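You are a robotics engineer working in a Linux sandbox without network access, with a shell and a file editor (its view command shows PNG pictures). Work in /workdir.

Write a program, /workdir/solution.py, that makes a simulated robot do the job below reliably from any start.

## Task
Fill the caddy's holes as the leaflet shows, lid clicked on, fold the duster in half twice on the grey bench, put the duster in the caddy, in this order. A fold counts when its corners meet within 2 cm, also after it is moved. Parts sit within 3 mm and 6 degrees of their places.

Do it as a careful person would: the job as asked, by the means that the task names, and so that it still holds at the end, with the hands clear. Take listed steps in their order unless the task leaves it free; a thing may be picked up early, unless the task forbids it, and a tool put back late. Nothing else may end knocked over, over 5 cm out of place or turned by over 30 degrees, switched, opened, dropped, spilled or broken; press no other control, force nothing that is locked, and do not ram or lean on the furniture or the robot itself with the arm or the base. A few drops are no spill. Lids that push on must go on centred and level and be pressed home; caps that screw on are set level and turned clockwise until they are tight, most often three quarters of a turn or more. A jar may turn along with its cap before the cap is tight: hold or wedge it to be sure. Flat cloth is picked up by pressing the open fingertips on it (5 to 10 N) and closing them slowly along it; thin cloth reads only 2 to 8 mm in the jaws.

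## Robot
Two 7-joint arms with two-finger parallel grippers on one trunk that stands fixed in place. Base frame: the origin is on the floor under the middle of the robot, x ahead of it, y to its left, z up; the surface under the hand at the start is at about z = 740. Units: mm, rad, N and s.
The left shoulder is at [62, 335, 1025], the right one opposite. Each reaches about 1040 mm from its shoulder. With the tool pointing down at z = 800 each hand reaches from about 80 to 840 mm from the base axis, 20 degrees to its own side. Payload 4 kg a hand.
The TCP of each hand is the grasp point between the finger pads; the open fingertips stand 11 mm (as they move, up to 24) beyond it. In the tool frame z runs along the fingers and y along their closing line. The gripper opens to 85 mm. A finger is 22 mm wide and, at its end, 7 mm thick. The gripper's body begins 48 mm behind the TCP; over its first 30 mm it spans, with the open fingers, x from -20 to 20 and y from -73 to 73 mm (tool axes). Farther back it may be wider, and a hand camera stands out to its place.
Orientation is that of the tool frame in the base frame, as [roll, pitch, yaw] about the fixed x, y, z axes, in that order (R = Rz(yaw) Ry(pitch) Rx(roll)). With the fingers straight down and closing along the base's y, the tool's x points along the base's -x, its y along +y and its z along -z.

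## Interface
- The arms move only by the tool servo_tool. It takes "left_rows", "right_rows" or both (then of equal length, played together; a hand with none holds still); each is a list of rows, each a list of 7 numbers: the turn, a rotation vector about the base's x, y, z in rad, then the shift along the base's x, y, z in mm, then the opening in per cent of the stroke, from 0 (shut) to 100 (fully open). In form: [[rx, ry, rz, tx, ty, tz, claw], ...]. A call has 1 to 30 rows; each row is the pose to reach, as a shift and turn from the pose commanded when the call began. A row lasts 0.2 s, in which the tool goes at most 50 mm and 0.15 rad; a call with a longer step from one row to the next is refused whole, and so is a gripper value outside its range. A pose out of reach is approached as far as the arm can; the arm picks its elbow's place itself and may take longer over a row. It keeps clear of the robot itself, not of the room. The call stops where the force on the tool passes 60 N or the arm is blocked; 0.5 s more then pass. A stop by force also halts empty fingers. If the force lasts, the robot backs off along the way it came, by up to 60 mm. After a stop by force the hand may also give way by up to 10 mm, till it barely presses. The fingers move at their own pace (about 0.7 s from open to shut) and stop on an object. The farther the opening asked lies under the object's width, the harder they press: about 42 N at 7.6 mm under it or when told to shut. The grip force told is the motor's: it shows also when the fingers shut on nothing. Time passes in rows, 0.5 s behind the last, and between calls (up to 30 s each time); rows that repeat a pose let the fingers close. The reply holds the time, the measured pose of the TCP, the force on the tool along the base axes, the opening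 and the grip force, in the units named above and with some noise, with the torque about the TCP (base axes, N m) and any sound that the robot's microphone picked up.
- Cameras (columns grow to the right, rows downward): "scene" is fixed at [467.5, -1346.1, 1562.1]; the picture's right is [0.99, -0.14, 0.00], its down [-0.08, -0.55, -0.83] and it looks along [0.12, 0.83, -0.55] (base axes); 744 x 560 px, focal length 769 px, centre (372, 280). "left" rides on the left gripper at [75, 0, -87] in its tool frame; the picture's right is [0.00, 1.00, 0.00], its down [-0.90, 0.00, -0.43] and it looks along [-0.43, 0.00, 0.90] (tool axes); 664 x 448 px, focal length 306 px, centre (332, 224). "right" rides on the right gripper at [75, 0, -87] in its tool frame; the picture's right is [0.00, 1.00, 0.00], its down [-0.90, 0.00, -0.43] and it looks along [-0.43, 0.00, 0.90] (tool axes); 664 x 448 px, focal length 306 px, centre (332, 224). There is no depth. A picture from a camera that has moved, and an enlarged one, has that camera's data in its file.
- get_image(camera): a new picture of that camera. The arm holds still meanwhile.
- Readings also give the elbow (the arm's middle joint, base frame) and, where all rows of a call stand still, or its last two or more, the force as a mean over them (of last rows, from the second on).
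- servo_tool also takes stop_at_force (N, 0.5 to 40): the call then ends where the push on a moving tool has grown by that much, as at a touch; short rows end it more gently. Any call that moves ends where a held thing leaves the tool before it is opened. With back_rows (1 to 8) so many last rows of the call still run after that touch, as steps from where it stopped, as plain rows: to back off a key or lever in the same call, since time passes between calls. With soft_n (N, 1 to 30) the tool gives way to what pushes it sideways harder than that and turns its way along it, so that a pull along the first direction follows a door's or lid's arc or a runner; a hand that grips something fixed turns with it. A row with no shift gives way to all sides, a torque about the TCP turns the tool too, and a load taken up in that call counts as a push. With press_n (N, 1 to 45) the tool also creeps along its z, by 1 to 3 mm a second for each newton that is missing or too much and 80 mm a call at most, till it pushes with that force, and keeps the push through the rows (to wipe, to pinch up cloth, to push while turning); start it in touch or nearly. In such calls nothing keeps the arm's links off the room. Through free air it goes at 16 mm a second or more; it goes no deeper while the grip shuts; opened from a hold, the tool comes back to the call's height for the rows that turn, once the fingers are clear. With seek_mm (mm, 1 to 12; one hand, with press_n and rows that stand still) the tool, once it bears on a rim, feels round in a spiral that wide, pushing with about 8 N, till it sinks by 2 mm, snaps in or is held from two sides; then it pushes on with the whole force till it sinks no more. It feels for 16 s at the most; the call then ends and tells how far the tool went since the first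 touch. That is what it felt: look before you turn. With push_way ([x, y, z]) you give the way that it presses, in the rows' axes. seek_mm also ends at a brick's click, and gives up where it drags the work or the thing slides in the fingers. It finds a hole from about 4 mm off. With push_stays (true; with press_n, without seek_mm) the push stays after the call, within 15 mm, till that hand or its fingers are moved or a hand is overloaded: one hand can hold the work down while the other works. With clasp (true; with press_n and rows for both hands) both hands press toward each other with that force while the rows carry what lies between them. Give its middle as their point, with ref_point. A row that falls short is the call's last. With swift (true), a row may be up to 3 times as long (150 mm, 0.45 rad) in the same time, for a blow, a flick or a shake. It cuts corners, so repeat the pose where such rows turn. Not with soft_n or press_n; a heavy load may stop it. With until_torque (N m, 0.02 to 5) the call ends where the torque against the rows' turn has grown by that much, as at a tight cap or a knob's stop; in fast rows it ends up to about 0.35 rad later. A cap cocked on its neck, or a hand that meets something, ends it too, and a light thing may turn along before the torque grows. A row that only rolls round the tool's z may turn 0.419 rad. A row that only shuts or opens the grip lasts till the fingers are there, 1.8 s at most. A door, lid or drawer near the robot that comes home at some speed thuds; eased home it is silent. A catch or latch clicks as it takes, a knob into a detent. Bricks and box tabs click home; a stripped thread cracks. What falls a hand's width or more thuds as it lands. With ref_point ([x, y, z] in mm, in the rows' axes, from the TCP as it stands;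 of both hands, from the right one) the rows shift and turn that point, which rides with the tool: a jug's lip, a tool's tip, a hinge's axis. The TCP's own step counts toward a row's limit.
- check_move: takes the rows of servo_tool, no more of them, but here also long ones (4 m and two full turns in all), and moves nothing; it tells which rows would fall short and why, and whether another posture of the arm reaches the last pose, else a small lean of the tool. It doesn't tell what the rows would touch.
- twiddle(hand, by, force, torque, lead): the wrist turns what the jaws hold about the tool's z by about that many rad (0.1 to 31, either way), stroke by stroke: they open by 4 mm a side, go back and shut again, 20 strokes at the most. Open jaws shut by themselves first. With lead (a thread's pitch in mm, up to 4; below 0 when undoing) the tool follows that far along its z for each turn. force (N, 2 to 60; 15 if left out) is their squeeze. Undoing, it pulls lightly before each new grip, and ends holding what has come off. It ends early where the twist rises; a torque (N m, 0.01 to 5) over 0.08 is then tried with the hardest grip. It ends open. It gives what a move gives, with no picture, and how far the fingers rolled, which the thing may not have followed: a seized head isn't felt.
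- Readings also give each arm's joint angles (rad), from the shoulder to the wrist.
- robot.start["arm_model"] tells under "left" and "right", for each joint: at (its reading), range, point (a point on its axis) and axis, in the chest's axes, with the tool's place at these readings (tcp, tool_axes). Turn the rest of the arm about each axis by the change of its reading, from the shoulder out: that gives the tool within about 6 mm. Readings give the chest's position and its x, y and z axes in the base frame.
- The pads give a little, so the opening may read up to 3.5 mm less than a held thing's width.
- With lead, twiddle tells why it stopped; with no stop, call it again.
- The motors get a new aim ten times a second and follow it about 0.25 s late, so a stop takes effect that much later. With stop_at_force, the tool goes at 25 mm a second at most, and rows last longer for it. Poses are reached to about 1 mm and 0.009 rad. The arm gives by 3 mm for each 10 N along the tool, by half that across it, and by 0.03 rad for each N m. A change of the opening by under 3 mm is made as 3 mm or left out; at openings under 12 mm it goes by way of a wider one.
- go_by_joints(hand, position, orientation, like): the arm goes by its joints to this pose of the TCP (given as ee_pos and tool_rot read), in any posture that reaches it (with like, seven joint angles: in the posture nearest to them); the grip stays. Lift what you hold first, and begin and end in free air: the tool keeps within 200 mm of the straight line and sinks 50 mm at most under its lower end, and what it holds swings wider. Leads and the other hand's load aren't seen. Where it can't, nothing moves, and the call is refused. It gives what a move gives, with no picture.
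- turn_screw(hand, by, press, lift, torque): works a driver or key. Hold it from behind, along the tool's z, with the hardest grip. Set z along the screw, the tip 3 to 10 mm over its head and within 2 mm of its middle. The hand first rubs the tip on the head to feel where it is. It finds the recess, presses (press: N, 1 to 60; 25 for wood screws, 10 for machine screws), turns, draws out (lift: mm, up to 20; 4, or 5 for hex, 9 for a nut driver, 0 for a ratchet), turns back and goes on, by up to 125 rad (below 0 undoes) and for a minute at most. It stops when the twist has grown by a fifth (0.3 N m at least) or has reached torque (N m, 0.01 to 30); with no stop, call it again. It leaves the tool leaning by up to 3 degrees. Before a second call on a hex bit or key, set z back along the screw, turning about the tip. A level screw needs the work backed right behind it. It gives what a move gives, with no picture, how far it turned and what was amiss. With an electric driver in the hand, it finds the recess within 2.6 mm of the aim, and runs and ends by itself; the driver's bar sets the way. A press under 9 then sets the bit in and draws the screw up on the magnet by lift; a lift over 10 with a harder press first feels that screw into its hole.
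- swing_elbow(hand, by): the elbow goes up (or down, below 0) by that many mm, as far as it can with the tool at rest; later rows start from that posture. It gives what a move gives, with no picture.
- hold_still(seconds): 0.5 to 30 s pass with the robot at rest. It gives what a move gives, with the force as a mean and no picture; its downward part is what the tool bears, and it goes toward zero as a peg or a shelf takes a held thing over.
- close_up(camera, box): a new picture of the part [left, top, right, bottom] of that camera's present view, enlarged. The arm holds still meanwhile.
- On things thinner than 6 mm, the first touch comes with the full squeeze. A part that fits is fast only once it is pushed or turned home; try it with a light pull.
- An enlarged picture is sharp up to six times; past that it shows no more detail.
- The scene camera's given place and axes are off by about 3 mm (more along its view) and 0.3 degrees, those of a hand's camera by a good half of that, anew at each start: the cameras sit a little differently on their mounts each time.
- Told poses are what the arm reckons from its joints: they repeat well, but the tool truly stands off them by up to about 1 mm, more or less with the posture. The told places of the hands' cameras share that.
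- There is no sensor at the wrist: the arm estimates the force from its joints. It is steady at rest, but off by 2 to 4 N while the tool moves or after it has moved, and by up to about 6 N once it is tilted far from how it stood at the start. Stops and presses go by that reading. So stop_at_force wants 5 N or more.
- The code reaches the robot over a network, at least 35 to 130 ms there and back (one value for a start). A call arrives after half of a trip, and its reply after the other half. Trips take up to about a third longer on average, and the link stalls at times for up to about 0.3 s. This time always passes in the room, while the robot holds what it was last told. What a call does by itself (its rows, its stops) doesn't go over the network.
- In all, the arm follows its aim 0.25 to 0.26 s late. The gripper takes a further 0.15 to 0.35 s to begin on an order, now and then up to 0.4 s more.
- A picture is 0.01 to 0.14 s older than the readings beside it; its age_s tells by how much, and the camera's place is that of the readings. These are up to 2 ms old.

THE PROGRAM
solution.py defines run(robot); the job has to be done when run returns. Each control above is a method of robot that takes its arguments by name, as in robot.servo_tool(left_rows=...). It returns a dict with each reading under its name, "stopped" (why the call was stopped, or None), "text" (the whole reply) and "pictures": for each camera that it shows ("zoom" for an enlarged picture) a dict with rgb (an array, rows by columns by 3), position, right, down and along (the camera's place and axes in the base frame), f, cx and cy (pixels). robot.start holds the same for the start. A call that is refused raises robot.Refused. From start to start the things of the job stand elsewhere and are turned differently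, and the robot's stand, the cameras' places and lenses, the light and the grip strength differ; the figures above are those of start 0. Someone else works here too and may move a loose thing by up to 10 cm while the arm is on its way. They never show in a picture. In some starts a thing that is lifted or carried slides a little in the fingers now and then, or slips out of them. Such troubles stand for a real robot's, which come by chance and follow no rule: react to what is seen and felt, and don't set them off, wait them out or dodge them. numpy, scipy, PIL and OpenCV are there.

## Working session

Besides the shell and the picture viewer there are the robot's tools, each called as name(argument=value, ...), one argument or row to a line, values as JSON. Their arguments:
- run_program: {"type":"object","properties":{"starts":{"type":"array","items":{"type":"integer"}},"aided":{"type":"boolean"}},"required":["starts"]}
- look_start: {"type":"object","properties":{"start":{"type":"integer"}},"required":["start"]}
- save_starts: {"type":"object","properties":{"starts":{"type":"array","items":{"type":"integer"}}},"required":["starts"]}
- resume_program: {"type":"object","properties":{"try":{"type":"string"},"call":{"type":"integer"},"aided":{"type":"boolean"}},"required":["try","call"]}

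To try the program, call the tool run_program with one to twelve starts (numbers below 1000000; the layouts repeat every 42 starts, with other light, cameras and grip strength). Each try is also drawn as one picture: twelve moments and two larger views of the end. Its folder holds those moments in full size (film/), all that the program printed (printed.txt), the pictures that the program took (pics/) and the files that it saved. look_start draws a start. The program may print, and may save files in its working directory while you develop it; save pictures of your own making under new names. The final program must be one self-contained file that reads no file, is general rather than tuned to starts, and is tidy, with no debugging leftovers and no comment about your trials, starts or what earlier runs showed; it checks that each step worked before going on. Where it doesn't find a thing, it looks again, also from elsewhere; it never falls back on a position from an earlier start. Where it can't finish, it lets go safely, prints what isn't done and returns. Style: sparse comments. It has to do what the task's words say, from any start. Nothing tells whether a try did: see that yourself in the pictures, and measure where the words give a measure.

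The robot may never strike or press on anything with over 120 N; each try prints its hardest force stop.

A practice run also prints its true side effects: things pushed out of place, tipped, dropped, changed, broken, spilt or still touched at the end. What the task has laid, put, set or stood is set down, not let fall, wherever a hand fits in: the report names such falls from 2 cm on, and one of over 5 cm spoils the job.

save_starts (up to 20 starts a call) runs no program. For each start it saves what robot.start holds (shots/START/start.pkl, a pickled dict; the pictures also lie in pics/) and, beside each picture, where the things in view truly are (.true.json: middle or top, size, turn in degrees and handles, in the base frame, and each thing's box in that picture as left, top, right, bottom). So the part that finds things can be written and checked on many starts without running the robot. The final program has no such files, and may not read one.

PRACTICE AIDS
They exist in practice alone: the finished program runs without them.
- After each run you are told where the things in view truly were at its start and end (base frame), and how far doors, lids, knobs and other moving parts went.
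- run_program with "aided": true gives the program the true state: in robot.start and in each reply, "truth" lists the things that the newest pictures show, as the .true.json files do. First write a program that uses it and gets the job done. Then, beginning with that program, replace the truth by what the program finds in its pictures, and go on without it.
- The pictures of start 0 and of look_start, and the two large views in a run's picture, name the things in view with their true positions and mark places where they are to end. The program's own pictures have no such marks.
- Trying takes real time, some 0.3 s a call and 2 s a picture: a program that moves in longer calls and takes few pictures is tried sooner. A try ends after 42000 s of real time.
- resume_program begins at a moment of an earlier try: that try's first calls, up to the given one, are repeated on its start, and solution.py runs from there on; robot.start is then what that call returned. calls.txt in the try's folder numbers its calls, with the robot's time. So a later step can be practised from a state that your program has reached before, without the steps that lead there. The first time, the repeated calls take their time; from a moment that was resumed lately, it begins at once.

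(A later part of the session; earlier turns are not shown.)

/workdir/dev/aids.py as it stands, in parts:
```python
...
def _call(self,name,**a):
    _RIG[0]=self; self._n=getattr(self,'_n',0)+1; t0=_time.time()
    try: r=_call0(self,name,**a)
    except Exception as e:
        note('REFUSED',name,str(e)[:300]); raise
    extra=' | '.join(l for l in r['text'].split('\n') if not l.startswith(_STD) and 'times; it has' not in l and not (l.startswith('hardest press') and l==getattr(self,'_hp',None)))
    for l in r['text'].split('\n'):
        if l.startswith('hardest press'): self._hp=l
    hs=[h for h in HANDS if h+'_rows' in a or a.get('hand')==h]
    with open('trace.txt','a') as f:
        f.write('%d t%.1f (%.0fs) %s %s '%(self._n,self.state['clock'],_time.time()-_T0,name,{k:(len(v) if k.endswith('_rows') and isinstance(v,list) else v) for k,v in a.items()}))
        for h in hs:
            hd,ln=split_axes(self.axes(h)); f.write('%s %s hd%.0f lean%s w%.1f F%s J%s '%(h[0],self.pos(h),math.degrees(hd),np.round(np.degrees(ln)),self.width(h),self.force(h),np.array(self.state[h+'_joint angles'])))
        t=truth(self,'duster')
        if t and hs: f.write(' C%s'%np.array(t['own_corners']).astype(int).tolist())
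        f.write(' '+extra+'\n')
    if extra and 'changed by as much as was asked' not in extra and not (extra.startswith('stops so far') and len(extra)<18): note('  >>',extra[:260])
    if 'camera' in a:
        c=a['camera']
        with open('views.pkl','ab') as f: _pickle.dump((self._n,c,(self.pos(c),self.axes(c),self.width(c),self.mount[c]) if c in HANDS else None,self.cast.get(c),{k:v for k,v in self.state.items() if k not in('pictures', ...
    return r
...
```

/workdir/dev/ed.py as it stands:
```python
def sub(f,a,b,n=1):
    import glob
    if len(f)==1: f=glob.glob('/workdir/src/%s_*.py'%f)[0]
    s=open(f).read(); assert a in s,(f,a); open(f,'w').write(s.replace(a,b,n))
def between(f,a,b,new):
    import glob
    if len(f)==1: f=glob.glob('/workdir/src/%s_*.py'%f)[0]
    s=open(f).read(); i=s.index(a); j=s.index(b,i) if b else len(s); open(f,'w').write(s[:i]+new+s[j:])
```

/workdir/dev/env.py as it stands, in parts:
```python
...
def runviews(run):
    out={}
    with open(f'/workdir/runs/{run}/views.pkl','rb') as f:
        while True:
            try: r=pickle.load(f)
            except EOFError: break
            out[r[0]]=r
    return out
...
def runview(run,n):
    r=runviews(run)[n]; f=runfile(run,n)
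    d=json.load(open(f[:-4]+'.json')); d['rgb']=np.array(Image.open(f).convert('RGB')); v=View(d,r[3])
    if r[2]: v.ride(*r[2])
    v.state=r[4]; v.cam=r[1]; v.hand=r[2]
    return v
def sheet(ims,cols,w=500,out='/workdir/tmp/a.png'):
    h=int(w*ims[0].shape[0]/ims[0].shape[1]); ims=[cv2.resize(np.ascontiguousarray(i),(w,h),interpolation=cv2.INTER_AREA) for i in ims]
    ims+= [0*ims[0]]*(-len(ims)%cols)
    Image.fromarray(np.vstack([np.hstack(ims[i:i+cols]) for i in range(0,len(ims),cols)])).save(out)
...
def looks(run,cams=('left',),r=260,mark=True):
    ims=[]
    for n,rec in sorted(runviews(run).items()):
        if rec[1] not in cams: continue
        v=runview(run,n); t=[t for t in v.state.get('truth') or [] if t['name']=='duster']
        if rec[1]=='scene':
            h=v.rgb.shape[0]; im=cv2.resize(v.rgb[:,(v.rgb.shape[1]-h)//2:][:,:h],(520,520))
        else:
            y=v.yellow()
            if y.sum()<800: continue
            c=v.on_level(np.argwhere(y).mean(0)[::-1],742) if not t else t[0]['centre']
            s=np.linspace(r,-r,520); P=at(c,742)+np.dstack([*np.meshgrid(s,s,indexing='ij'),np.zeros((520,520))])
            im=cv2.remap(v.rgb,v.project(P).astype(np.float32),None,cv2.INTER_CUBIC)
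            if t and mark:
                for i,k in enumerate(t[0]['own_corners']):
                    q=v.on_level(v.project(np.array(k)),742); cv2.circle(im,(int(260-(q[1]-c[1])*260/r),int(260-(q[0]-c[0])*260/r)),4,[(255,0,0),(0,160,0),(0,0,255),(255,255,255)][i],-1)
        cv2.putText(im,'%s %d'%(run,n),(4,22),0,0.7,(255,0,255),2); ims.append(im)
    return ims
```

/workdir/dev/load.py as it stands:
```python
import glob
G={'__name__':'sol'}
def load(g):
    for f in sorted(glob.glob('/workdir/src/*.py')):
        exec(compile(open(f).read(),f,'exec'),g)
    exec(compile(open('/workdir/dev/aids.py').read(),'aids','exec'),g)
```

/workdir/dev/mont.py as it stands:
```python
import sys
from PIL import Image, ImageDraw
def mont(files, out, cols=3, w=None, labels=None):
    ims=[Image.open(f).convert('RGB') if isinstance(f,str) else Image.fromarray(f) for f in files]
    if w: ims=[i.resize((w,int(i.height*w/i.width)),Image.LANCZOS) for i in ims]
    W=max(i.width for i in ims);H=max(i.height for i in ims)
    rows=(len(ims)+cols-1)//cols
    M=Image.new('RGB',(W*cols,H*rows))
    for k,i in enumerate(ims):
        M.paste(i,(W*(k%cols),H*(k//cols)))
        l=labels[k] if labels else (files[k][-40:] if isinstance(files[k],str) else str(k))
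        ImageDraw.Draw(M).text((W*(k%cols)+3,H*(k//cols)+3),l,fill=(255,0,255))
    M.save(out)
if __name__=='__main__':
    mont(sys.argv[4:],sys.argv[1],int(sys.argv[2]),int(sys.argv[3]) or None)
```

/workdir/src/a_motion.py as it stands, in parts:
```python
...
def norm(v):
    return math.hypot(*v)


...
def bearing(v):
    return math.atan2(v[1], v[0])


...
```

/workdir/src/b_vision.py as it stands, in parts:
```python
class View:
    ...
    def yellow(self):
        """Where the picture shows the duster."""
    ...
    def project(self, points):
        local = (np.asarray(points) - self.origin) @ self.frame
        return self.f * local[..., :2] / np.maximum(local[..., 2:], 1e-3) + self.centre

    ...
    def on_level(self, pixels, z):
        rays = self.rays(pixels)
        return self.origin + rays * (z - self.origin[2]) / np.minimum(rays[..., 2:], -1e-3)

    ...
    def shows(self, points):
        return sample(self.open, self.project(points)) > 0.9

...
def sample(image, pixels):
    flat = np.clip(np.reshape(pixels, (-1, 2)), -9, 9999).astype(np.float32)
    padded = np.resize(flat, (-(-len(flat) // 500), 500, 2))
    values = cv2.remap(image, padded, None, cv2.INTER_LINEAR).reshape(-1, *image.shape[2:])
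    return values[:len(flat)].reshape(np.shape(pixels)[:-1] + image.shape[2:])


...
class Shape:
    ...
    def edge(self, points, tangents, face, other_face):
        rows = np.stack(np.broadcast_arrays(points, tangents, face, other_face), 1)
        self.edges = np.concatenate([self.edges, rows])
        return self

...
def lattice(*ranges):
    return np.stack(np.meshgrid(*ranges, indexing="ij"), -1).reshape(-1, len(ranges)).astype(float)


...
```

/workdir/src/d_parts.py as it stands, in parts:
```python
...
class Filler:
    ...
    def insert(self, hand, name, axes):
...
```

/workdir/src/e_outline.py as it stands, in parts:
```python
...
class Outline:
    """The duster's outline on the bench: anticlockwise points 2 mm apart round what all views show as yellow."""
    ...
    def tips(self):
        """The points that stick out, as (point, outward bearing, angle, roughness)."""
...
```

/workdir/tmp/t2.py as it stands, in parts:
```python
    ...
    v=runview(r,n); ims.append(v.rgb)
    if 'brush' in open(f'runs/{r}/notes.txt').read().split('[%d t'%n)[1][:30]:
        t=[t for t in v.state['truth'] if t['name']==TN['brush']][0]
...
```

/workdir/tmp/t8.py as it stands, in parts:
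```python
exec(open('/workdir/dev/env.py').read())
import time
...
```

```bash
cd /workdir; for s in 5 6 10 13 23 30 41; do echo == $s; sed -n '/CHECKPOINT filled/,$p' runs/018_start$s/notes.txt | grep "PASS\|pinched\|TROUB\|>>\|LOOK\|hang\|ROUTE" | sed -e 's/\[\[.*\]\] sides/sides/' -e 's/ top .*w / w /' -e 's/; the commanded.*//' -e 's/\(PASS.*)\]\).*/\1/' -e 's/\(LOOK . area ....\).*/\1/' -e 's/^\[\([0-9]*\) t[0-9]*\]/\1/' -e 's/  */ /g' | tr '\n' '|' | sed 's/|\([0-9]* LOOK\)/\n\1/g' | cut -c1-330; echo; done; python3 - <<'E'
exec(open('/workdir/dev/env.py').read())
ims=[]
for s in (5,10,23,30,41,13):
    r='018_start%d'%s; n0=pickle.load(open(f'runs/{r}/cp_filled.pkl','rb'))['n']
    ns=[int(l[1:].split()[0])-1 for l in open(f'runs/{r}/notes.txt') if 'LOOK' in l]
    rv=runviews(r); _rv=runviews
    L=[]
    for n in ns:
        v=runview(r,n); t=[t for t in v.state['truth'] if t['name']=='duster'][0]; c=t['centre']
        s_=np.linspace(250,-250,520); P=at(c,742)+np.dstack([*np.meshgrid(s_,s_,indexing='ij'),np.zeros((520,520))])
        im=cv2.remap(v.rgb,v.project(P).astype(np.float32),None,cv2.INTER_CUBIC)
        for i,k in enumerate(t['own_corners']):
            q=v.on_level(v.project(np.array(k)),742); cv2.circle(im,(int(260-(q[1]-c[1])*1.04),int(260-(q[0]-c[0])*1.04)),5,[(255,0,0),(0,160,0),(0,0,255),(255,255,255)][i],-1)
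        cv2.putText(im,'%d %d'%(s,n+1),(4,28),0,1,(255,0,255),2); L.append(im)
    ims+=L+[0*L[0]]*(7-len(L))
sheet(ims,7,270)
E
```

```text
== 5
148 LOOK 0 area 0.21|148 PASS ['right', 'left'] 2.40 [(2, 37, 91, 0.9), (0, 37, 75, 0.6)]|153 pinched [744.4 7. 0.2 7.2] [746.3 6.8 0. 11.2]|158 hang F [ 0. -16.6 1.8] sides [148, 166, 263, 152] open 0.15 w 4.80 3.20
167 LOOK 1 area 0.37|167 PASS ['left', 'right'] 5.64 [(1, 3, 105, 0.3), (2, 67, 115, 2.4)]|172 pinched [740.6 5.5 -0. 2. ] [743.5 7.1 0. 3.6]|177 hang F [-1.3 -4.3 0.1] sides [148, 186, 221, 129] open 0.28 w 2.00 3.60
187 LOOK 2 area 0.63|187 PASS ['left', 'right'] 2.56 [(1, 3, 89, 0.5), (2, 64, 89, 3.0)]|192 pinched [740.6 6.6 -0. 2. ] [741.9 5.3 0. 5.2]|197 hang F [ -1.3 -11.7 -0.8] sides [182, 149, 219, 89] open 0.29 w 2.40 3.60
206 LOOK 3 area 0.66|206 PASS ['left', 'right'] 3.27 [(1, 3, 93, 0.8), (2, 15, 73, 0.9)]|211 pinched [740.5 8.6 -0. 3.2] [742. 6.9 0. 2. ]|216 hang F [ 1.4 -7.1 2.2] sides [273, 224, 236, 239] open 0.18 w 2.00 2.00
225 LOOK 4 area 0.88|225 PASS ['right', 'left'] 3.66 [(3, 17, 52, 0.8), (0, 5, 85, 0.6)]|230 pinched [742.4 7.3 0. 4.8] [740.6 6.9 0. 0. ]|233 >> stopped in row 2 (left hand): the held thing left the tool|233 TROUBLE the duster is not in the jaws
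238 LOOK 5 area 0.93|238 PASS ['left', 'right'] 4.61 [(1, 3, 82, 0.4), (2, 3, 97, 2.3)]|243 pinched [740.7 6.4 -0. 5.6] [741.6 8.5 0. 3.6]|248 hang F [-0.3 -9.9 -0.7] sides [267, 220, 248, 228] open 0.24 w 2.00 3.20
257 LOOK 6 area 0.93|257 PASS ['left'] 6.14 [(0, 4, 107, 0.3)]|262 pinched [740.4 8. 0. 4. ]|265 hang F [-2.3 -0.6 -1.2] sides [215, 231, 145, 135] open 0.11 w 2.00 50.40|

== 6
101 LOOK 0 area 0.21|101 PASS ['right', 'left'] 2.88 [(2, 34, 101, 0.4), (0, 17, 67, 0.7)]|106 pinched [740.6 7.3 -0. 2.4] [742.4 6.5 -0. 6.5]|111 hang F [-0.3 -1.7 -2.3] sides [98, 158, 290, 208] open 0.18 w 3.60 2.40
120 LOOK 1 area 0.40|120 PASS ['left', 'right'] 1.24 [(1, 2, 100, 0.4), (2, 0, 86, 0.2)]|125 pinched [741. 7. 0. 6.8] [740.2 7.6 0. 1.9]|128 >> stopped in row 2 (left hand): the held thing left the tool|128 TROUBLE the duster is not in the jaws
133 LOOK 2 area 0.39|133 PASS ['right', 'left'] 3.02 [(2, 62, 113, 1.1), (0, 5, 79, 1.1)]|138 pinched [741.5 7.4 0. 0.8] [740.7 6.1 0. 14.8]|142 >> stopped in row 22 (right hand): the held thing left the tool|142 TROUBLE the duster is not in the jaws|148 TROUBLE the duster is not in sight|152 TROUBLE the duster is not in sight|1

== 10
134 LOOK 0 area 0.22|134 PASS ['left', 'right'] 2.53 [(0, 38, 75, 0.5), (2, 6, 78, 0.5)]|139 pinched [741.9 7.4 0. 2.3] [742.9 6.6 0.2 1.6]|144 hang F [ 1.7 -3.3 2.1] sides [140, 197, 297, 204] open 0.14 w 2.30 1.60
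153 LOOK 1 area 0.16|153 PASS ['right'] 6.19 [(3, 83, 98, 0.2)]|158 pinched [740.7 7.7 0. 1.6]|161 hang F [ 3.3 0.1 -0.6] sides [84, 192, 128, 131] open 0.14 w 50.30 1.60
169 LOOK 2 area 0.28|169 PASS ['right', 'left'] 1.73 [(1, 80, 90, 1.2), (0, 4, 89, 0.3)]|174 pinched [742.6 8.3 0. 5.9] [743.2 6.9 0.2 4.3]|179 hang F [ 2.3 -6.2 1.8] sides [67, 266, 107, 216] open 0.18 w 2.30 2.00
188 LOOK 3 area 0.22|188 PASS ['left', 'right'] 3.13 [(0, 26, 65, 0.5), (2, 5, 91, 0.6)]|193 pinched [743.4 7.5 0. 6.2] [740.7 8.2 0. 2.3]|198 hang F [ 2.9 -0.2 -0.8] sides [26, 264, 173, 249] open 0.20 w 2.70 2.00
207 LOOK 4 area 0.40|207 PASS ['right', 'left'] 3.33 [(1, 3, 82, 0.8), (3, 76, 89, 1.0)]|212 pinched [741.3 8. -0. 4.3] [741.4 7.1 -0. 2. ]|217 hang F [ 1.1 -4.8 0.8] sides [67, 275, 231, 225] open 0.21 w 2.00 1.60
226 LOOK 5 area 0.34|226 PASS ['right', 'left'] 2.36 [(1, 74, 81, 0.4), (0, 44, 89, 0.4)]|231 pinched [740.5 6.6 0. 2. ] [743.2 6.9 0.2 2. ]|236 hang F [ 1.2 -3.8 0.3] sides [68, 310, 54, 300] open 0.13 w 2.00 2.00
245 LOOK 6 area 0.60|245 PASS ['right', 'left'] 2.75 [(1, 127, 92, 0.2), (0, 82, 122, 1.8)]|250 pinched [741.2 7.1 -0. 3.5] [742.7 6.8 0. 5.1]|255 hang F [ 0.2 0.8 -0.7] sides [47, 295, 57, 288] open 0.21 w 2.30 3.50|

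== 13
247 LOOK 0 area 0.23|247 PASS ['right', 'left'] 2.90 [(2, 28, 107, 1.0), (0, 37, 85, 0.5)]|252 pinched [747. 7.1 0.6 4.8] [743.3 6.8 0. 4.1]|257 hang F [-4.1 -6.4 -0.6] sides [205, 199, 283, 108] open 0.17 w 3.00 2.20
266 LOOK 1 area 0.42|266 PASS ['left', 'right'] 2.39 [(1, 2, 101, 0.3), (2, 50, 92, 0.7)]|271 pinched [741.2 7.1 -0. 2.2] [741.9 6.4 0. 6.3]|276 hang F [-3.9 -4.8 -1.6] sides [228, 211, 236, 170] open 0.16 w 2.20 2.20
285 LOOK 2 area 0.57|285 PASS ['right', 'left'] 2.48 [(0, 5, 83, 0.7), (1, 2, 103, 0.5)]|290 pinched [742.5 6.7 0.2 1.9] [741.4 8.6 -0. 6.7]|294 TROUBLE the hands did not reach their places|296 >> left hand out of reach, approached as far as the arm can: row 1 (row 1: the arm can't take that pose from this posture; short by 0.0 

== 23
106 LOOK 0 area 0.22|106 PASS ['left', 'right'] 3.74 [(0, 36, 76, 1.7), (2, 13, 73, 1.6)]|111 pinched [740.7 6.9 0. 2.4] [740.8 6.9 0. 2.9]|116 hang F [1.8 0.1 1.3] sides [210, 213, 234, 123] open 0.18 w 2.40 2.90
125 LOOK 1 area 0.42|125 PASS ['left', 'right'] 2.10 [(0, 34, 89, 2.6), (2, 31, 89, 0.6)]|130 pinched [740.9 5.3 0. 2.4] [740.5 6.3 0. 2.4]|135 hang F [ 0.6 -1. 1.4] sides [217, 181, 263, 112] open 0.19 w 2.40 2.40
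144 LOOK 2 area 0.55|144 PASS ['right', 'left'] 3.76 [(2, 1, 63, 2.2), (1, 3, 99, 0.3)]|149 pinched [740.4 7.1 0. 5.2] [740.7 6.5 0. 1.6]|154 hang F [ 0. -1.7 1. ] sides [291, 290, 273, 179] open 0.12 w 1.60 2.40
163 LOOK 3 area 0.77|163 PASS ['left', 'right'] 0.88 [(0, 3, 97, 0.5), (3, 2, 90, 0.2)]|168 pinched [740.7 8. 0. 1.9] [740.6 6.2 0. 1.2]|173 hang F [1.8 1.6 0.9] sides [252, 232, 257, 243] open 0.18 w 1.90 0.80
182 LOOK 4 area 0.90|182 PASS ['right', 'left'] 1.81 [(2, 5, 86, 0.3), (1, 14, 97, 1.0)]|187 pinched [740.6 6.9 0. 2.4] [742.3 7. 0. 7.6]|190 >> stopped in row 2 (left hand): the held thing left the tool|190 TROUBLE the duster is not in the jaws
195 LOOK 5 area 0.87|195 PASS ['left', 'right'] 0.99 [(0, 0, 93, 0.5), (3, 0, 88, 0.5)]|200 pinched [740.9 5.7 0. 1.9] [740.8 7.7 0. 6. ]|203 >> stopped in row 2 (right hand): the held thing left the tool|203 TROUBLE the duster is not in the jaws
208 LOOK 6 area 0.91|208 PASS ['right', 'left'] 4.23 [(2, 3, 77, 0.4), (1, 5, 103, 0.9)]|213 pinched [740.9 6.1 -0. 2.4] [741.1 6.5 0. 6.8]|218 hang F [ -1.2 -26.7 0.7] sides [283, 257, 299, 252] open 0.16 w 6.80 2.40|

== 30
226 >> stops so far: 1, the hardest at 72 N
228 LOOK 0 area 0.24|228 PASS ['left', 'right'] 3.13 [(0, 35, 78, 0.4), (2, 17, 92, 2.2)]|229 >> stops so far: 1, the hardest at 72 N|230 >> stops so far: 1, the hardest at 72 N|231 >> stops so far: 1, the hardest at 72 N|232 >> stops so far: 1, the hardest at 72 N|233 >> stops so far: 1, the hardest at 72 N|233 pinched [743.1 7
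247 LOOK 1 area 0.32|247 PASS ['left'] 6.20 [(0, 61, 109, 0.6)]|248 >> stops so far: 1, the hardest at 72 N|249 >> stops so far: 1, the hardest at 72 N|250 >> stops so far: 1, the hardest at 72 N|251 >> stops so far: 1, the hardest at 72 N|252 >> stops so far: 1, the hardest at 72 N|252 pinched [741.7 7.9 0. 6.4]|254 >> stops so
264 LOOK 2 area 0.33|264 PASS ['right', 'left'] 4.66 [(2, 53, 122, 2.5), (0, 52, 106, 1.2)]|265 >> stops so far: 1, the hardest at 72 N|266 >> stops so far: 1, the hardest at 72 N|267 >> stops so far: 1, the hardest at 72 N|268 >> stops so far: 1, the hardest at 72 N|269 >> stops so far: 1, the hardest at 72 N|269 pinched [742.1
283 LOOK 3 area 0.29|283 PASS ['right', 'left'] 4.26 [(2, 10, 108, 3.0), (0, 77, 70, 0.7)]|284 >> stops so far: 1, the hardest at 72 N|285 >> stops so far: 1, the hardest at 72 N|286 >> stops so far: 1, the hardest at 72 N|287 >> stops so far: 1, the hardest at 72 N|288 >> stops so far: 1, the hardest at 72 N|288 pinched [744.1 
297 LOOK 4 area 0.29|297 PASS ['left', 'right'] 4.67 [(0, 44, 96, 1.2), (2, 38, 104, 2.9)]|298 >> stops so far: 1, the hardest at 72 N|299 >> stops so far: 1, the hardest at 72 N|300 >> stops so far: 1, the hardest at 72 N|301 >> stops so far: 1, the hardest at 72 N|302 >> stops so far: 1, the hardest at 72 N|302 pinched [744.4 
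316 LOOK 5 area 0.25|316 PASS ['right', 'left'] 4.06 [(2, 29, 93, 2.9), (0, 35, 97, 2.6)]|317 >> stops so far: 1, the hardest at 72 N|318 >> stops so far: 1, the hardest at 72 N|319 >> stops so far: 1, the hardest at 72 N|320 >> stops so far: 1, the hardest at 72 N|321 >> stops so far: 1, the hardest at 72 N|321 pinched [741.5 7
335 LOOK 6 area 0.24|335 PASS ['left', 'right'] 3.54 [(3, 3, 89, 0.7), (2, 3, 70, 1.7)]|336 >> stops so far: 1, the hardest at 72 N|337 >> stops so far: 1, the hardest at 72 N|338 >> stops so far: 1, the hardest at 72 N|339 >> stops so far: 1, the hardest at 72 N|340 >> stops so far: 1, the hardest at 72 N|340 pinched [742.8 6.9

== 41
103 LOOK 0 area 0.20|103 PASS ['left', 'right'] 3.44 [(0, 59, 98, 0.6), (2, 0, 78, 2.3)]|108 pinched [743. 6.8 -0. 5.6] [745.5 6.5 0.4 11.5]|113 hang F [ 1.1 -1.6 -1.8] sides [177, 272, 272, 148] open 0.16 w 2.40 11.20
122 LOOK 1 area 0.45|122 PASS ['right', 'left'] 4.29 [(2, 69, 79, 1.6), (1, 3, 91, 0.6)]|127 pinched [741.1 7. 0. 7.2] [740.3 7.2 0. 2.4]|132 hang F [ 2.4 -6.8 1.3] sides [238, 225, 238, 134] open 0.24 w 2.40 1.90
142 LOOK 2 area 0.56|142 PASS ['right', 'left'] 3.17 [(2, 79, 107, 0.8), (1, 11, 55, 0.7)]|147 pinched [741.4 6.9 0. 2.4] [742.1 7. 0.2 1.6]|152 hang F [ 2.3 -8.5 1.2] sides [194, 211, 254, 79] open 0.25 w 1.60 2.40
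161 LOOK 3 area 0.81|161 PASS ['left', 'right'] 0.73 [(0, 5, 90, 0.4), (3, 1, 91, 0.3)]|166 pinched [740.9 6.7 0. 8.3] [740.9 7. 0. 8. ]|170 >> stopped in row 4 (left hand): the held thing left the tool|170 TROUBLE the duster is not in the jaws
175 LOOK 4 area 0.73|175 PASS ['left', 'right'] 4.99 [(0, 32, 139, 2.6), (3, 0, 97, 0.4)]|180 pinched [740.7 6.5 0. 7.2] [741. 7.7 0. 6.7]|185 hang F [ 1.1 -2. -2.6] sides [239, 172, 267, 224] open 0.22 w 2.90 1.90
194 LOOK 5 area 0.82|194 PASS ['right', 'left'] 2.56 [(3, 0, 87, 0.3), (2, 14, 102, 1.6)]|199 pinched [741.9 6.6 -0. 8.3] [743.1 7.5 0.2 7.2]|202 >> stopped in row 2 (right hand): the held thing left the tool|203 TROUBLE the duster is not in the jaws|209 TROUBLE the duster is not in sight|
```

View /workdir/tmp/a.png

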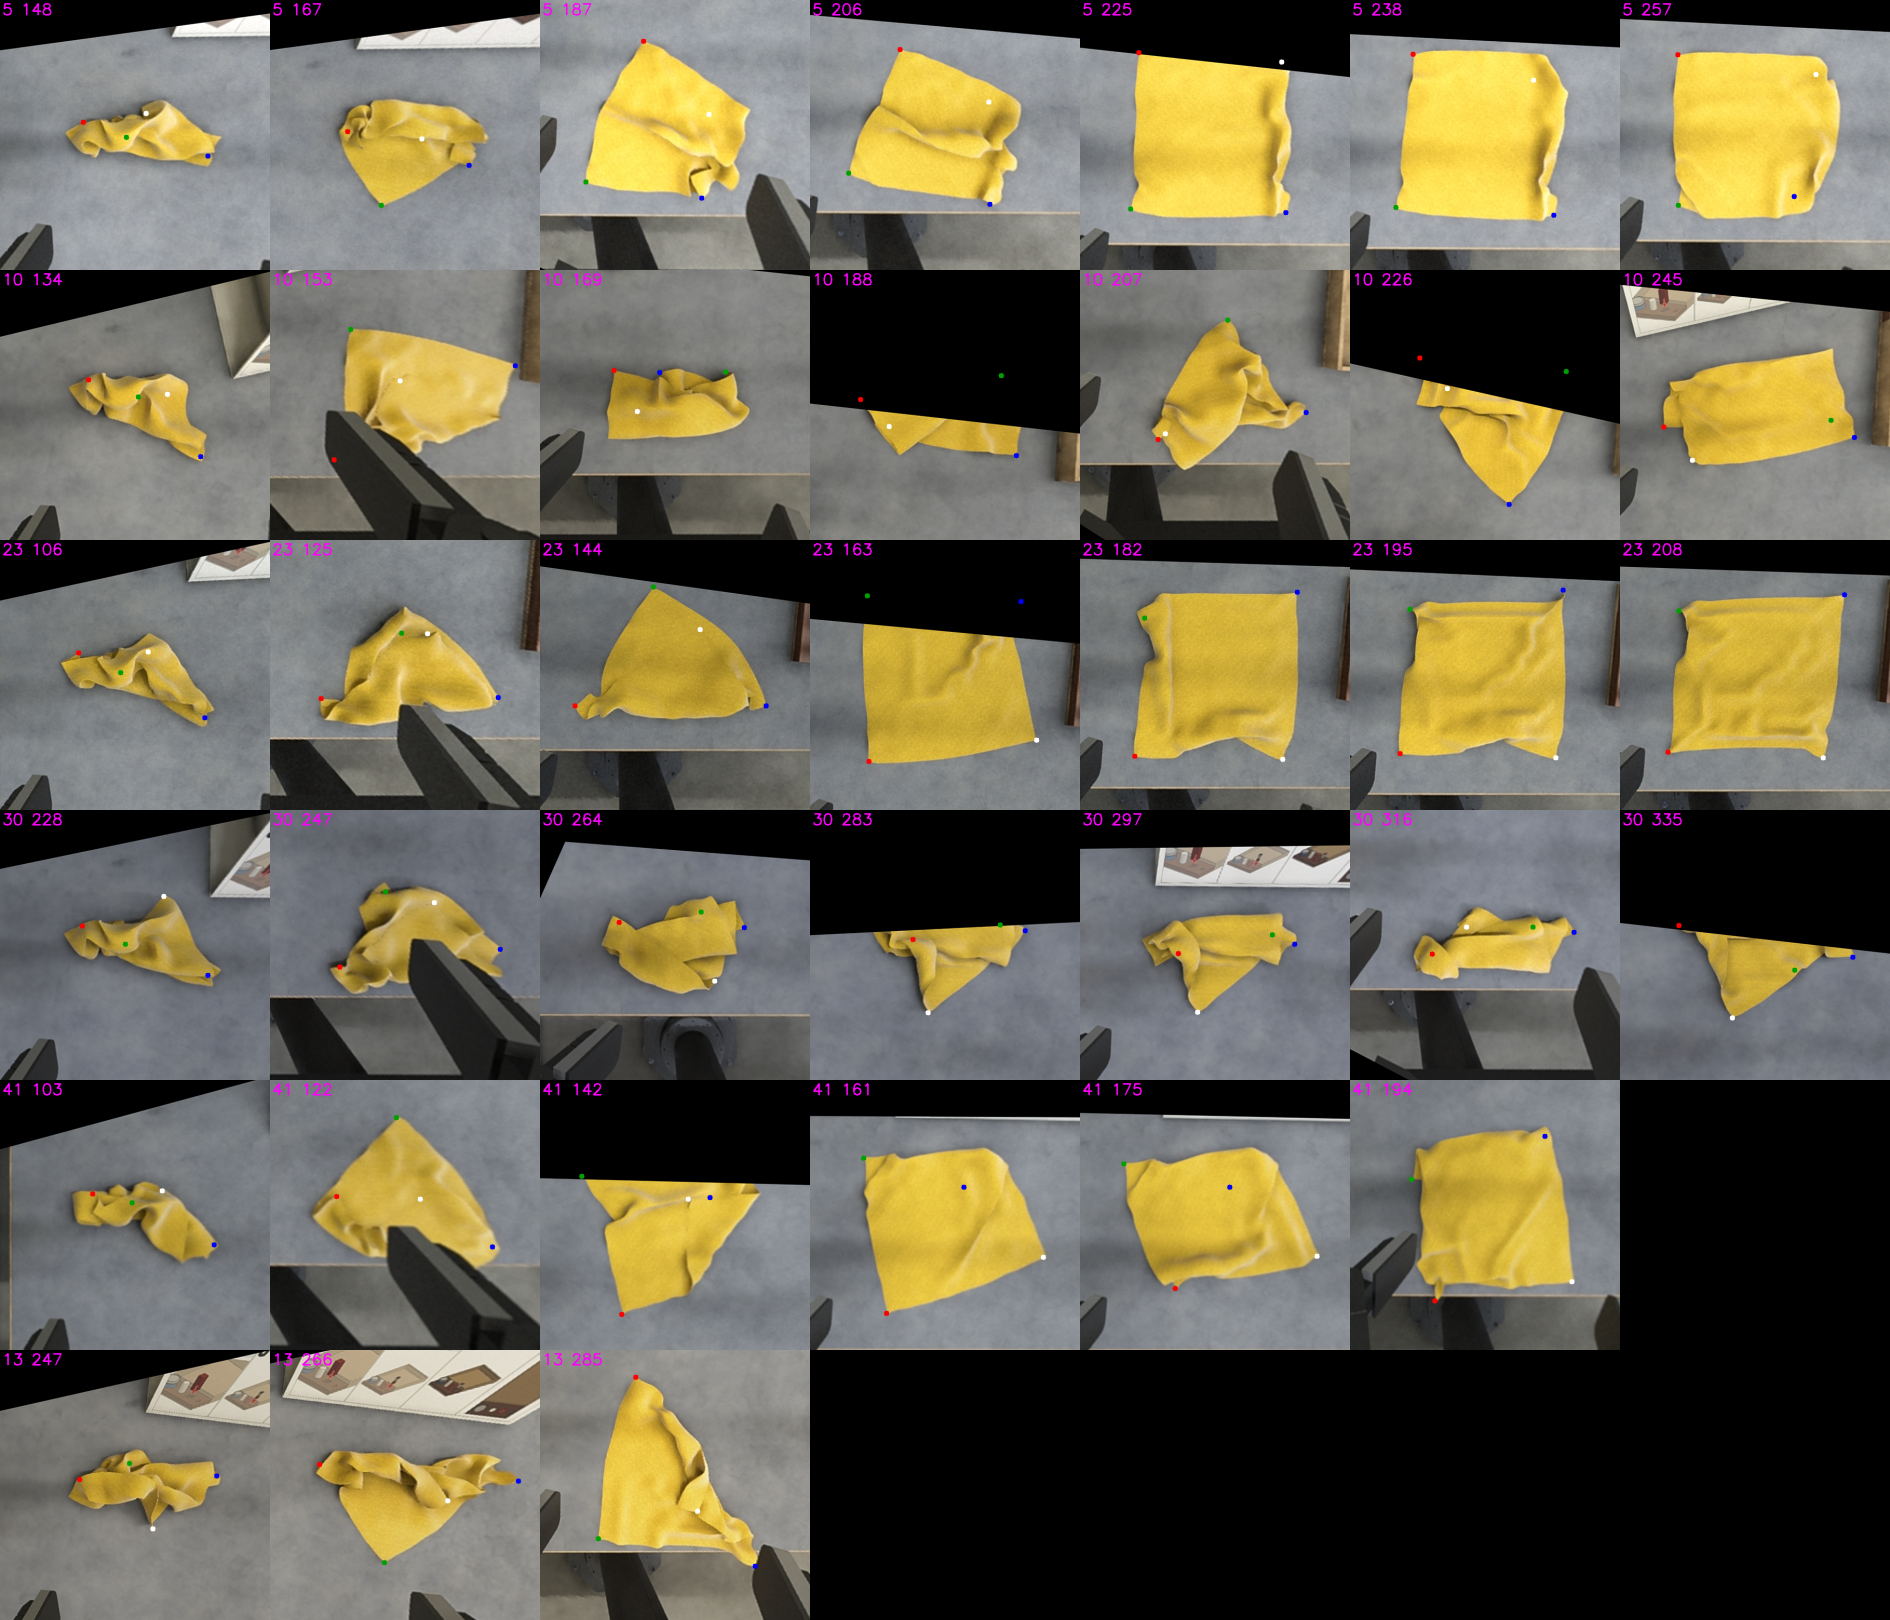

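```bash
cd /workdir; python3 - <<'E'
exec(open('/workdir/dev/env.py').read())
import sys; sys.path.insert(0,'dev')
from ed import sub
sub('/workdir/dev/aids.py',"not (extra.startswith('stops so far') and len(extra)<18)","not (extra.startswith('stops so far') and '|' not in extra)")
ims=[]
for s,ns in ((6,(126,127)),(23,(201,202,169,170)),(41,(167,168)),(5,(232,244)),(13,(291,292))):
    for n in ns:
        v=runview('018_start%d'%s,n); im=v.rgb.copy(); cv2.putText(im,'%d %d w%.1f'%(s,n,v.hand[2]),(4,30),0,1.1,(255,0,255),2); ims.append(im)
sheet(ims,4,480)
E
sed -n '197,204p' runs/018_start23/trace.txt | sed -e 's/J\[[^]]*\]//g' -e 's/lean\[[^]]*\]//g' | cut -c1-330
```

```text
197 t382.2 (769s) servo_tool {'left_rows': 4, 'right_rows': 4} l [418.7 127.9 767.8] hd-46  w49.9 F[-0.8 -0.3  1.2]  r [ 417.  -117.1  768.8] hd28  w49.9 F[-0.8  0.4  0.9]   C[[394, 153, 746], [657, 135, 751], [694, -146, 746], [385, -134, 744]] 
198 t383.5 (771s) servo_tool {'left_rows': 3, 'right_rows': 3} l [419.6 127.  762.4] hd-45  w49.9 F[-1.1 -0.3  1.5]  r [ 416.7 -117.   762.4] hd28  w50.4 F[0.5 0.6 2.2]   C[[394, 153, 745], [657, 135, 751], [694, -146, 746], [384, -134, 743]] 
199 t384.7 (774s) servo_tool {'left_rows': 3, 'right_rows': 3, 'press_n': 7, 'push_way': [0, 0, -1]} l [419.8 127.  762.1] hd-45  w49.9 F[-1.6  0.9  7.4]  r [ 416.9 -116.8  762.2] hd28  w50.4 F[-0.2 -1.3  7.3]   C[[394, 153, 745], [657, 135, 751], [694, -146, 746], [385, -134, 743]] 
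200 t394.6 (806s) servo_tool {'left_rows': 12, 'right_rows': 12, 'press_n': 7, 'push_way': [0, 0, -1]} l [420.9 124.8 765.5] hd-45  w1.9 F[ 1.2 -2.5  5.7]  r [ 417.2 -114.3  765.5] hd28  w6.0 F[-1.2 -0.3  7.7]   C[[400, 151, 762], [649, 138, 751], [679, -168, 744], [383, -134, 744]] 
201 t394.6 (807s) close_up {'camera': 'left', 'box': [144, 141, 518, 394]}  
202 t394.6 (808s) close_up {'camera': 'right', 'box': [144, 141, 518, 394]}  
203 t396.0 (812s) servo_tool {'left_rows': 2, 'right_rows': 2} l [420.3 126.5 781.8] hd-45  w1.9 F[ 0.5 -0.8  1.2]  r [ 416.7 -116.3  782.2] hd28  w0.0 F[-2.1  1.   0.3]   C[[399, 153, 779], [647, 139, 750], [680, -167, 744], [379, -128, 742]] stopped in row 2 (right hand): the held thing left the tool; the commanded pose is now
204 t399.1 (815s) servo_tool {'left_rows': 5, 'right_rows': 5} l [420.2 126.5 781.7] hd-45  w49.9 F[ 0.2 -0.6  1.3]  r [ 416.7 -116.3  782.2] hd28  w49.9 F[-2.1  1.   0.2]   C[[395, 158, 758], [650, 138, 745], [680, -167, 744], [379, -129, 743]] 
```

View /workdir/tmp/a.png

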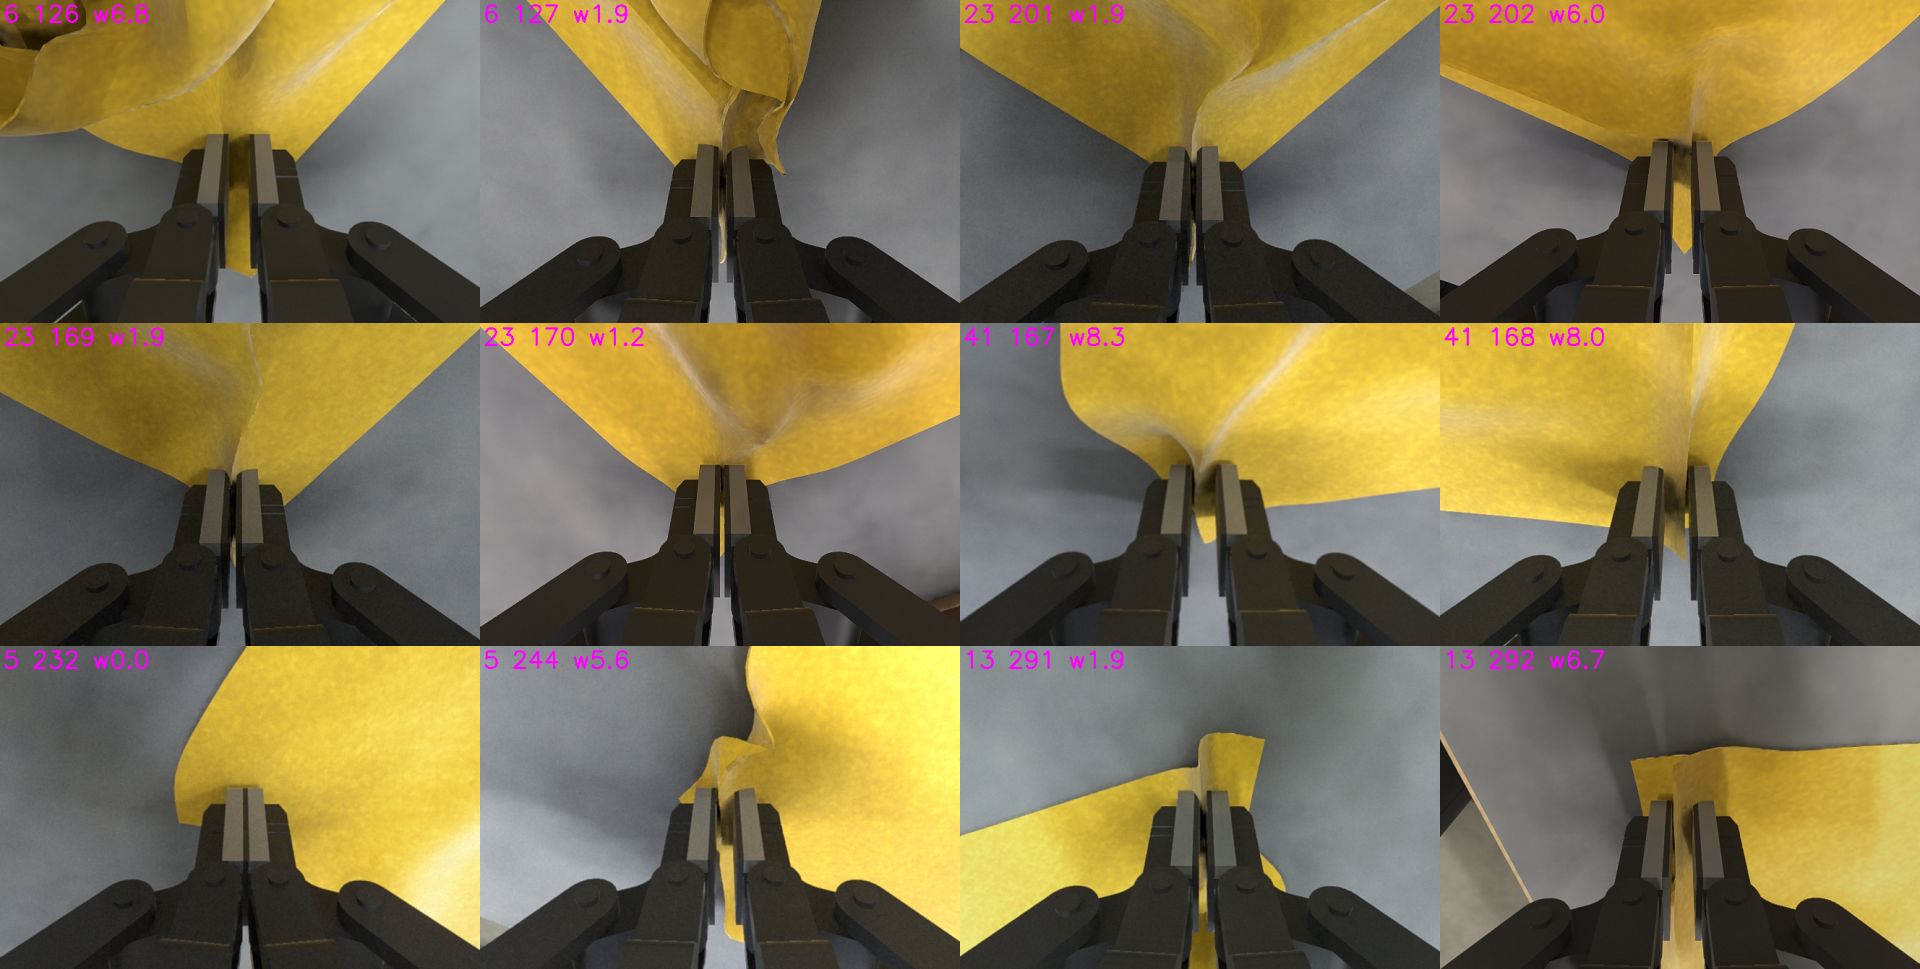

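```bash
cd /workdir
cat > tmp/tips.py <<'E'
exec(open('/workdir/dev/env.py').read())
import sys
data=[]
for r in sys.argv[2:]:
    r=os.path.basename(r)
    if not os.path.exists(f'runs/{r}/notes.txt'): continue
    for l in open(f'runs/{r}/notes.txt'):
        if 'LOOK' not in l: continue
        n=int(l[1:].split()[0]); vs=[runview(r,n-1),runview(r,n)]
        t=[t for t in vs[1].state['truth'] if t['name']=='duster'][0]; k=np.array(t['own_corners'])
        o=Outline(vs,t['centre'])
        each=[Outline([v],t['centre']).points for v in vs]
        for p,out,ang,rough,idx in o.tips():
            ring=at(p,CLOTH_Z)+lattice((-15,15),(-15,15),[0])
            if not all(v.shows(ring).all() for v in vs): continue
            d=np.linalg.norm(k-at(p,742),axis=1); 
            near=o.points.take(idx+np.arange(-30,31),0,mode='wrap')
            tan=np.gradient(near,axis=0); nor=np.c_[tan[:,1],-tan[:,0]]/np.linalg.norm(tan,axis=1)[:,None]
            def band(a,b): 
                q=near[:,None]+nor[:,None]*np.arange(a,b)[:,None]; return np.dstack([q,np.full(q.shape[:2],CLOTH_Z)])
            spill=sum(sample(v.yellow().astype(np.float32),v.project(band(1,16))).sum(1) for v in vs)
            fan=np.array([at(p-rr*way(out+a*ang/2),CLOTH_Z) for rr in range(14,60,4) for a in np.linspace(-.7,.7,7)])
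            shade=np.mean([sample(cv2.GaussianBlur(v.tones[...,2],(0,0),1.2),v.project(fan)).std() for v in vs])
            sheen=np.mean([sample(cv2.GaussianBlur(v.tones[...,1],(0,0),1.2),v.project(fan)).std() for v in vs])
            L=[np.where(sample(v.yellow().astype(np.float32),v.project(band(3,24)))>0.1,np.nan,sample(v.tones[...,2],v.project(band(3,24)))) for v in vs]
            L=np.nanmean(L,0); shadow=np.nanmean(L[:,-4:])-np.nanmean(L[:,:4])
            a1,a2=o.arm(idx,-4,-100),o.arm(idx,4,100)
            ang2=(bearing(a1[1])-bearing(a2[1]))%(2*math.pi)
            data.append((d.min(),abs(ang-1.57),rough,abs(ang2-1.57),max(a1[2],a2[2]),spill.mean(),shade,sheen,shadow,int(r.split('start')[1]),n))
pickle.dump(np.array(data),open(sys.argv[1],'wb'))
E
python3 tmp/tips.py tmp/tips18.pkl runs/018_* 2>&1 | grep -v Warn | tail -3; cat > tmp/fit.py <<'E'
import pickle,numpy as np,sys
from scipy import optimize
np.set_printoptions(precision=3,suppress=True,linewidth=200)
D=np.nan_to_num(np.concatenate([pickle.load(open(f,'rb')) for f in sys.argv[1:]])); y=D[:,0]<14; print(len(D),y.sum())
N='ang rough ang2 rough2 spill shade sheen shadow'.split()
for i,n in enumerate(N):
    x=D[:,i+1]; print(n,'auc %.2f'%(x[y][:,None]<x[~y]).mean(),np.percentile(x[y],[10,50,90]),np.percentile(x[~y],[10,50,90]))
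for use in (range(8),(0,1,4,5,7),(0,4,5,7),(0,4,7),(0,5,7),(0,4,5)):
    X=np.c_[np.ones(len(D)),D[:,1+np.array(use)]]; s=X.std(0); s[0]=1
    w=optimize.minimize(lambda w:np.logaddexp(0,np.where(y,1,-1)*((X/s)@w)).sum()+0.3*(w[1:]**2).sum(),np.zeros(X.shape[1]))
    z=(X/s)@w.x; print([N[i] for i in use],'loss %.1f auc %.2f'%(w.fun,(z[y][:,None]<z[~y]).mean()),w.x/s)
E
python3 tmp/fit.py tmp/tips18.pkl; cat runs/018_start16/notes.txt | cut -c1-220; sed -n '1,/CHECKPOINT/p' runs/018_start30/notes.txt | grep -v "spot\|plan\|>> stops so far: 1, the hardest at 72 N$" | sed -n '/sight stick/,$p' | cut -c1-190 | head -50
```

```text
  L=np.nanmean(L,0); shadow=np.nanmean(L[:,-4:])-np.nanmean(L[:,:4])
142 65
ang auc 0.66 [0.022 0.183 0.432] [0.048 0.306 1.184]
rough auc 0.70 [0.305 0.67  2.421] [0.466 1.276 3.319]
ang2 auc 0.76 [0.016 0.102 0.617] [0.106 0.475 0.997]
rough2 auc 0.80 [0.679 2.317 6.888] [2.431 6.04  9.167]
spill auc 0.77 [1.129 2.154 5.586] [2.122 4.45  8.606]
shade auc 0.79 [0.016 0.05  0.149] [0.061 0.116 0.197]
sheen auc 0.75 [0.027 0.089 0.186] [0.098 0.159 0.255]
shadow auc 0.77 [0.008 0.068 0.239] [0.067 0.194 0.275]
['ang', 'rough', 'ang2', 'rough2', 'spill', 'shade', 'sheen', 'shadow'] loss 68.8 auc 0.84 [-3.156  0.342 -0.09   0.822  0.204  0.248  5.503  4.164  0.187]
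['ang', 'rough', 'spill', 'shade', 'shadow'] loss 73.9 auc 0.82 [-2.571  0.384  0.173  0.288 12.069  1.249]
['ang', 'spill', 'shade', 'shadow'] loss 74.1 auc 0.83 [-2.504  0.678  0.28  13.365  1.186]
['ang', 'spill', 'shadow'] loss 79.0 auc 0.80 [-1.899  1.336  0.294  4.038]
['ang', 'shade', 'shadow'] loss 77.1 auc 0.81 [-2.041  0.653 14.032  5.063]
['ang', 'spill', 'shade'] loss 74.2 auc 0.82 [-2.51   0.683  0.309 14.029]
[4 t7] furniture [677.5 298.6  -0. ] 0.49 [866.2 -56.9  -1.6] 0.65
[7 t12]   >> stops so far: 1 | stopped in row 10 (left hand): the arm was blocked (hand on something outside); the commanded pose is now the measured one
[8 t14]   >> the left forearm leant on something, up to 34 N | hardest press of base, trunk or arm so far: 33 N | stops so far: 2 | stopped in row 2 (left hand): the arm was blocked (forearm on something outside); the co
[11 t22]   >> the left forearm leant on something, up to 14 N | stops so far: 3 | stopped in row 11 (left hand): the arm was blocked (hand on something outside); the commanded pose is now the measured one
[67 t106] sight stick [ 564.7 -140.5    0. ] 0.56 [-0.85 -0.63  0.  ]
[71 t113] grip stick 26.00 39.40 [ 0.03 -0.11  0.33]
[74 t116] slide stick 0.00 0.34 TRUE(tool) [ 1.1  0.1 -0.5] tilt 1 pitch -0.0
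[75 t116] block stick [ 0.38  0.   -0.48 -0.05] 0.73 [0.73]
[78 t120] entry stick [-0.1  -0.26 -6.7 ] [-0.2 -1.1  0.8]
[79 t121] home stick [ 0.2  -0.06  0.3 ] [ 0.9 -1.   0.9]
[84 t128] sight bar [465.9 360.8   1.4] 0.69 [0.13 0.25 0.01]
[88 t135] grip bar 23.90 39.20 [0.14 0.47 0.19]
[91 t138] slide bar -17.50 0.45 TRUE(tool) [-21.5  -0.   23. ] tilt 1 pitch -0.0
[97 t152] sight bar [498.  110.9   0.8] 0.17 [18.02 10.91  0.01]
[97 t152] TROUBLE the bar is not where it was
[99 t152] sight bar [497.7 110.6   0.8] 0.17 [17.71 10.59 -0.  ]
[101 t157] caddy [ 593.  -448.1    3.5] 0.66
[108 t171] sight bar [488.2  94.    2.4] 0.62 [-0.04  1.09 -0.  ]
[112 t178] grip bar 23.90 39.70 [-0.26 -0.27  0.17]
[113 t179]   >> stopped in row 2 (right hand): the held thing left the tool; the commanded pose is now the measured one
[113 t179] TROUBLE the bar is not in the jaws
[116 t185] caddy [ 593.2 -448.1    3.5] 0.64
[123 t200] sight bar [487.3  92.4   2.4] 0.62 [0.68 1.23 0.  ]
[127 t207] grip bar 23.90 39.40 [ 0.48 -0.18 -0.23]
[130 t211] slide bar -1.25 0.74 TRUE(tool) [ 0.1  0.3 -0.4] tilt 180 pitch 0.9
[136 t225] sight bar [480.2  99.4   2.4] 0.70 [ 0.18 -0.63 -0.  ]
[140 t232] grip bar 23.90 38.80 [0.32 0.03 0.29]
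[143 t237] slide bar 2.50 0.26 TRUE(tool) [ 2.2 -3.8 28.8] tilt 172 pitch -0.0
[144 t237] block bar [-1.12  0.42 -0.19 -3.7 ] 0.69 [0.69]
[146 t239]   >> stops so far: 1, the hardest at 72 N | stopped in row 3 (right hand): the force on the tool passed its limit at 72 N (the readings are from after the stop); the commanded pos
[147 t242] entry bar [ 3.8 -5.2 24.7] [-8.8 -6.3 57.9]
[149 t260]   >> the right tool went since the first touch: [-9.3, 1.1, -3.5] | stops so far: 1, the hardest at 72 N
[149 t260] home bar [-5.1 -4.  37.4] [ 5.4 -5.7  7.8]
[149 t260] TROUBLE the bar did not go into its hole
[151 t264]   >> stops so far: 1, the hardest at 72 N | stopped in row 17 (right hand): the held thing left the tool; the commanded pose is now the measured one
[153 t268] caddy [ 585.2 -445.1    3.5] 0.64
[163 t281] sight bar [467.5  85.7   2.3] 0.64 [-0.35  0.    0.01]
[167 t288] grip bar 23.90 39.80 [-1.09  1.07  0.47]
[170 t293] slide bar -1.75 0.74 TRUE(tool) [ 0.9 -0.2 -0.4] tilt 0 pitch 0.9
[175 t303] sight bar [480.4 100.1   2.4] 0.70 [ 0.36  0.15 -0.01]
[179 t310] grip bar 23.90 38.50 [-0.16  0.05  0.29]
[182 t315] slide bar 1.75 0.48 TRUE(tool) [ 1.6 -0.7 22.6] tilt 11 pitch 0.0
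[183 t315] block bar [-0.75  0.47 -0.05 -1.36] 0.73 [0.73]
[186 t320] entry bar [-5.47 -3.73 -6.8 ] [ 7.5  4.4 39.3]
[187 t321] home bar [-6.17 -3.73  1.6 ] [ 5.1  2.3 43.5]
[191 t328] sight brush [441.7 -33.5   0. ] 0.41 [-1.06  0.88  0.  ]
[195 t336] grip brush 20.40 41.20 [-0.45  0.74  0.08]
[198 t340] slide brush -0.25 0.34 TRUE(tool) [ 0.7 -0.6 -0.3] tilt 0 pitch -0.0
[199 t340] block brush [-19.5   -9.84  -0.21   6.94] 0.60 [0.6]
[199 t340] TROUBLE the caddy is not where it was
[202 t344] slide brush -0.50 0.49 TRUE(tool) [ 0.7  0.  -0.5] tilt 0 pitch -0.0
[206 t350] sight brush [441.9 -34.2   0. ] 0.42 [ 0.11 -0.7   0.  ]
[208 t354] caddy [ 560.8 -454.3    3.5] 0.57
[210 t358] sight brush [442.8 -33.2   0. ] 0.37 [0.98 1.09 0.  ]
```

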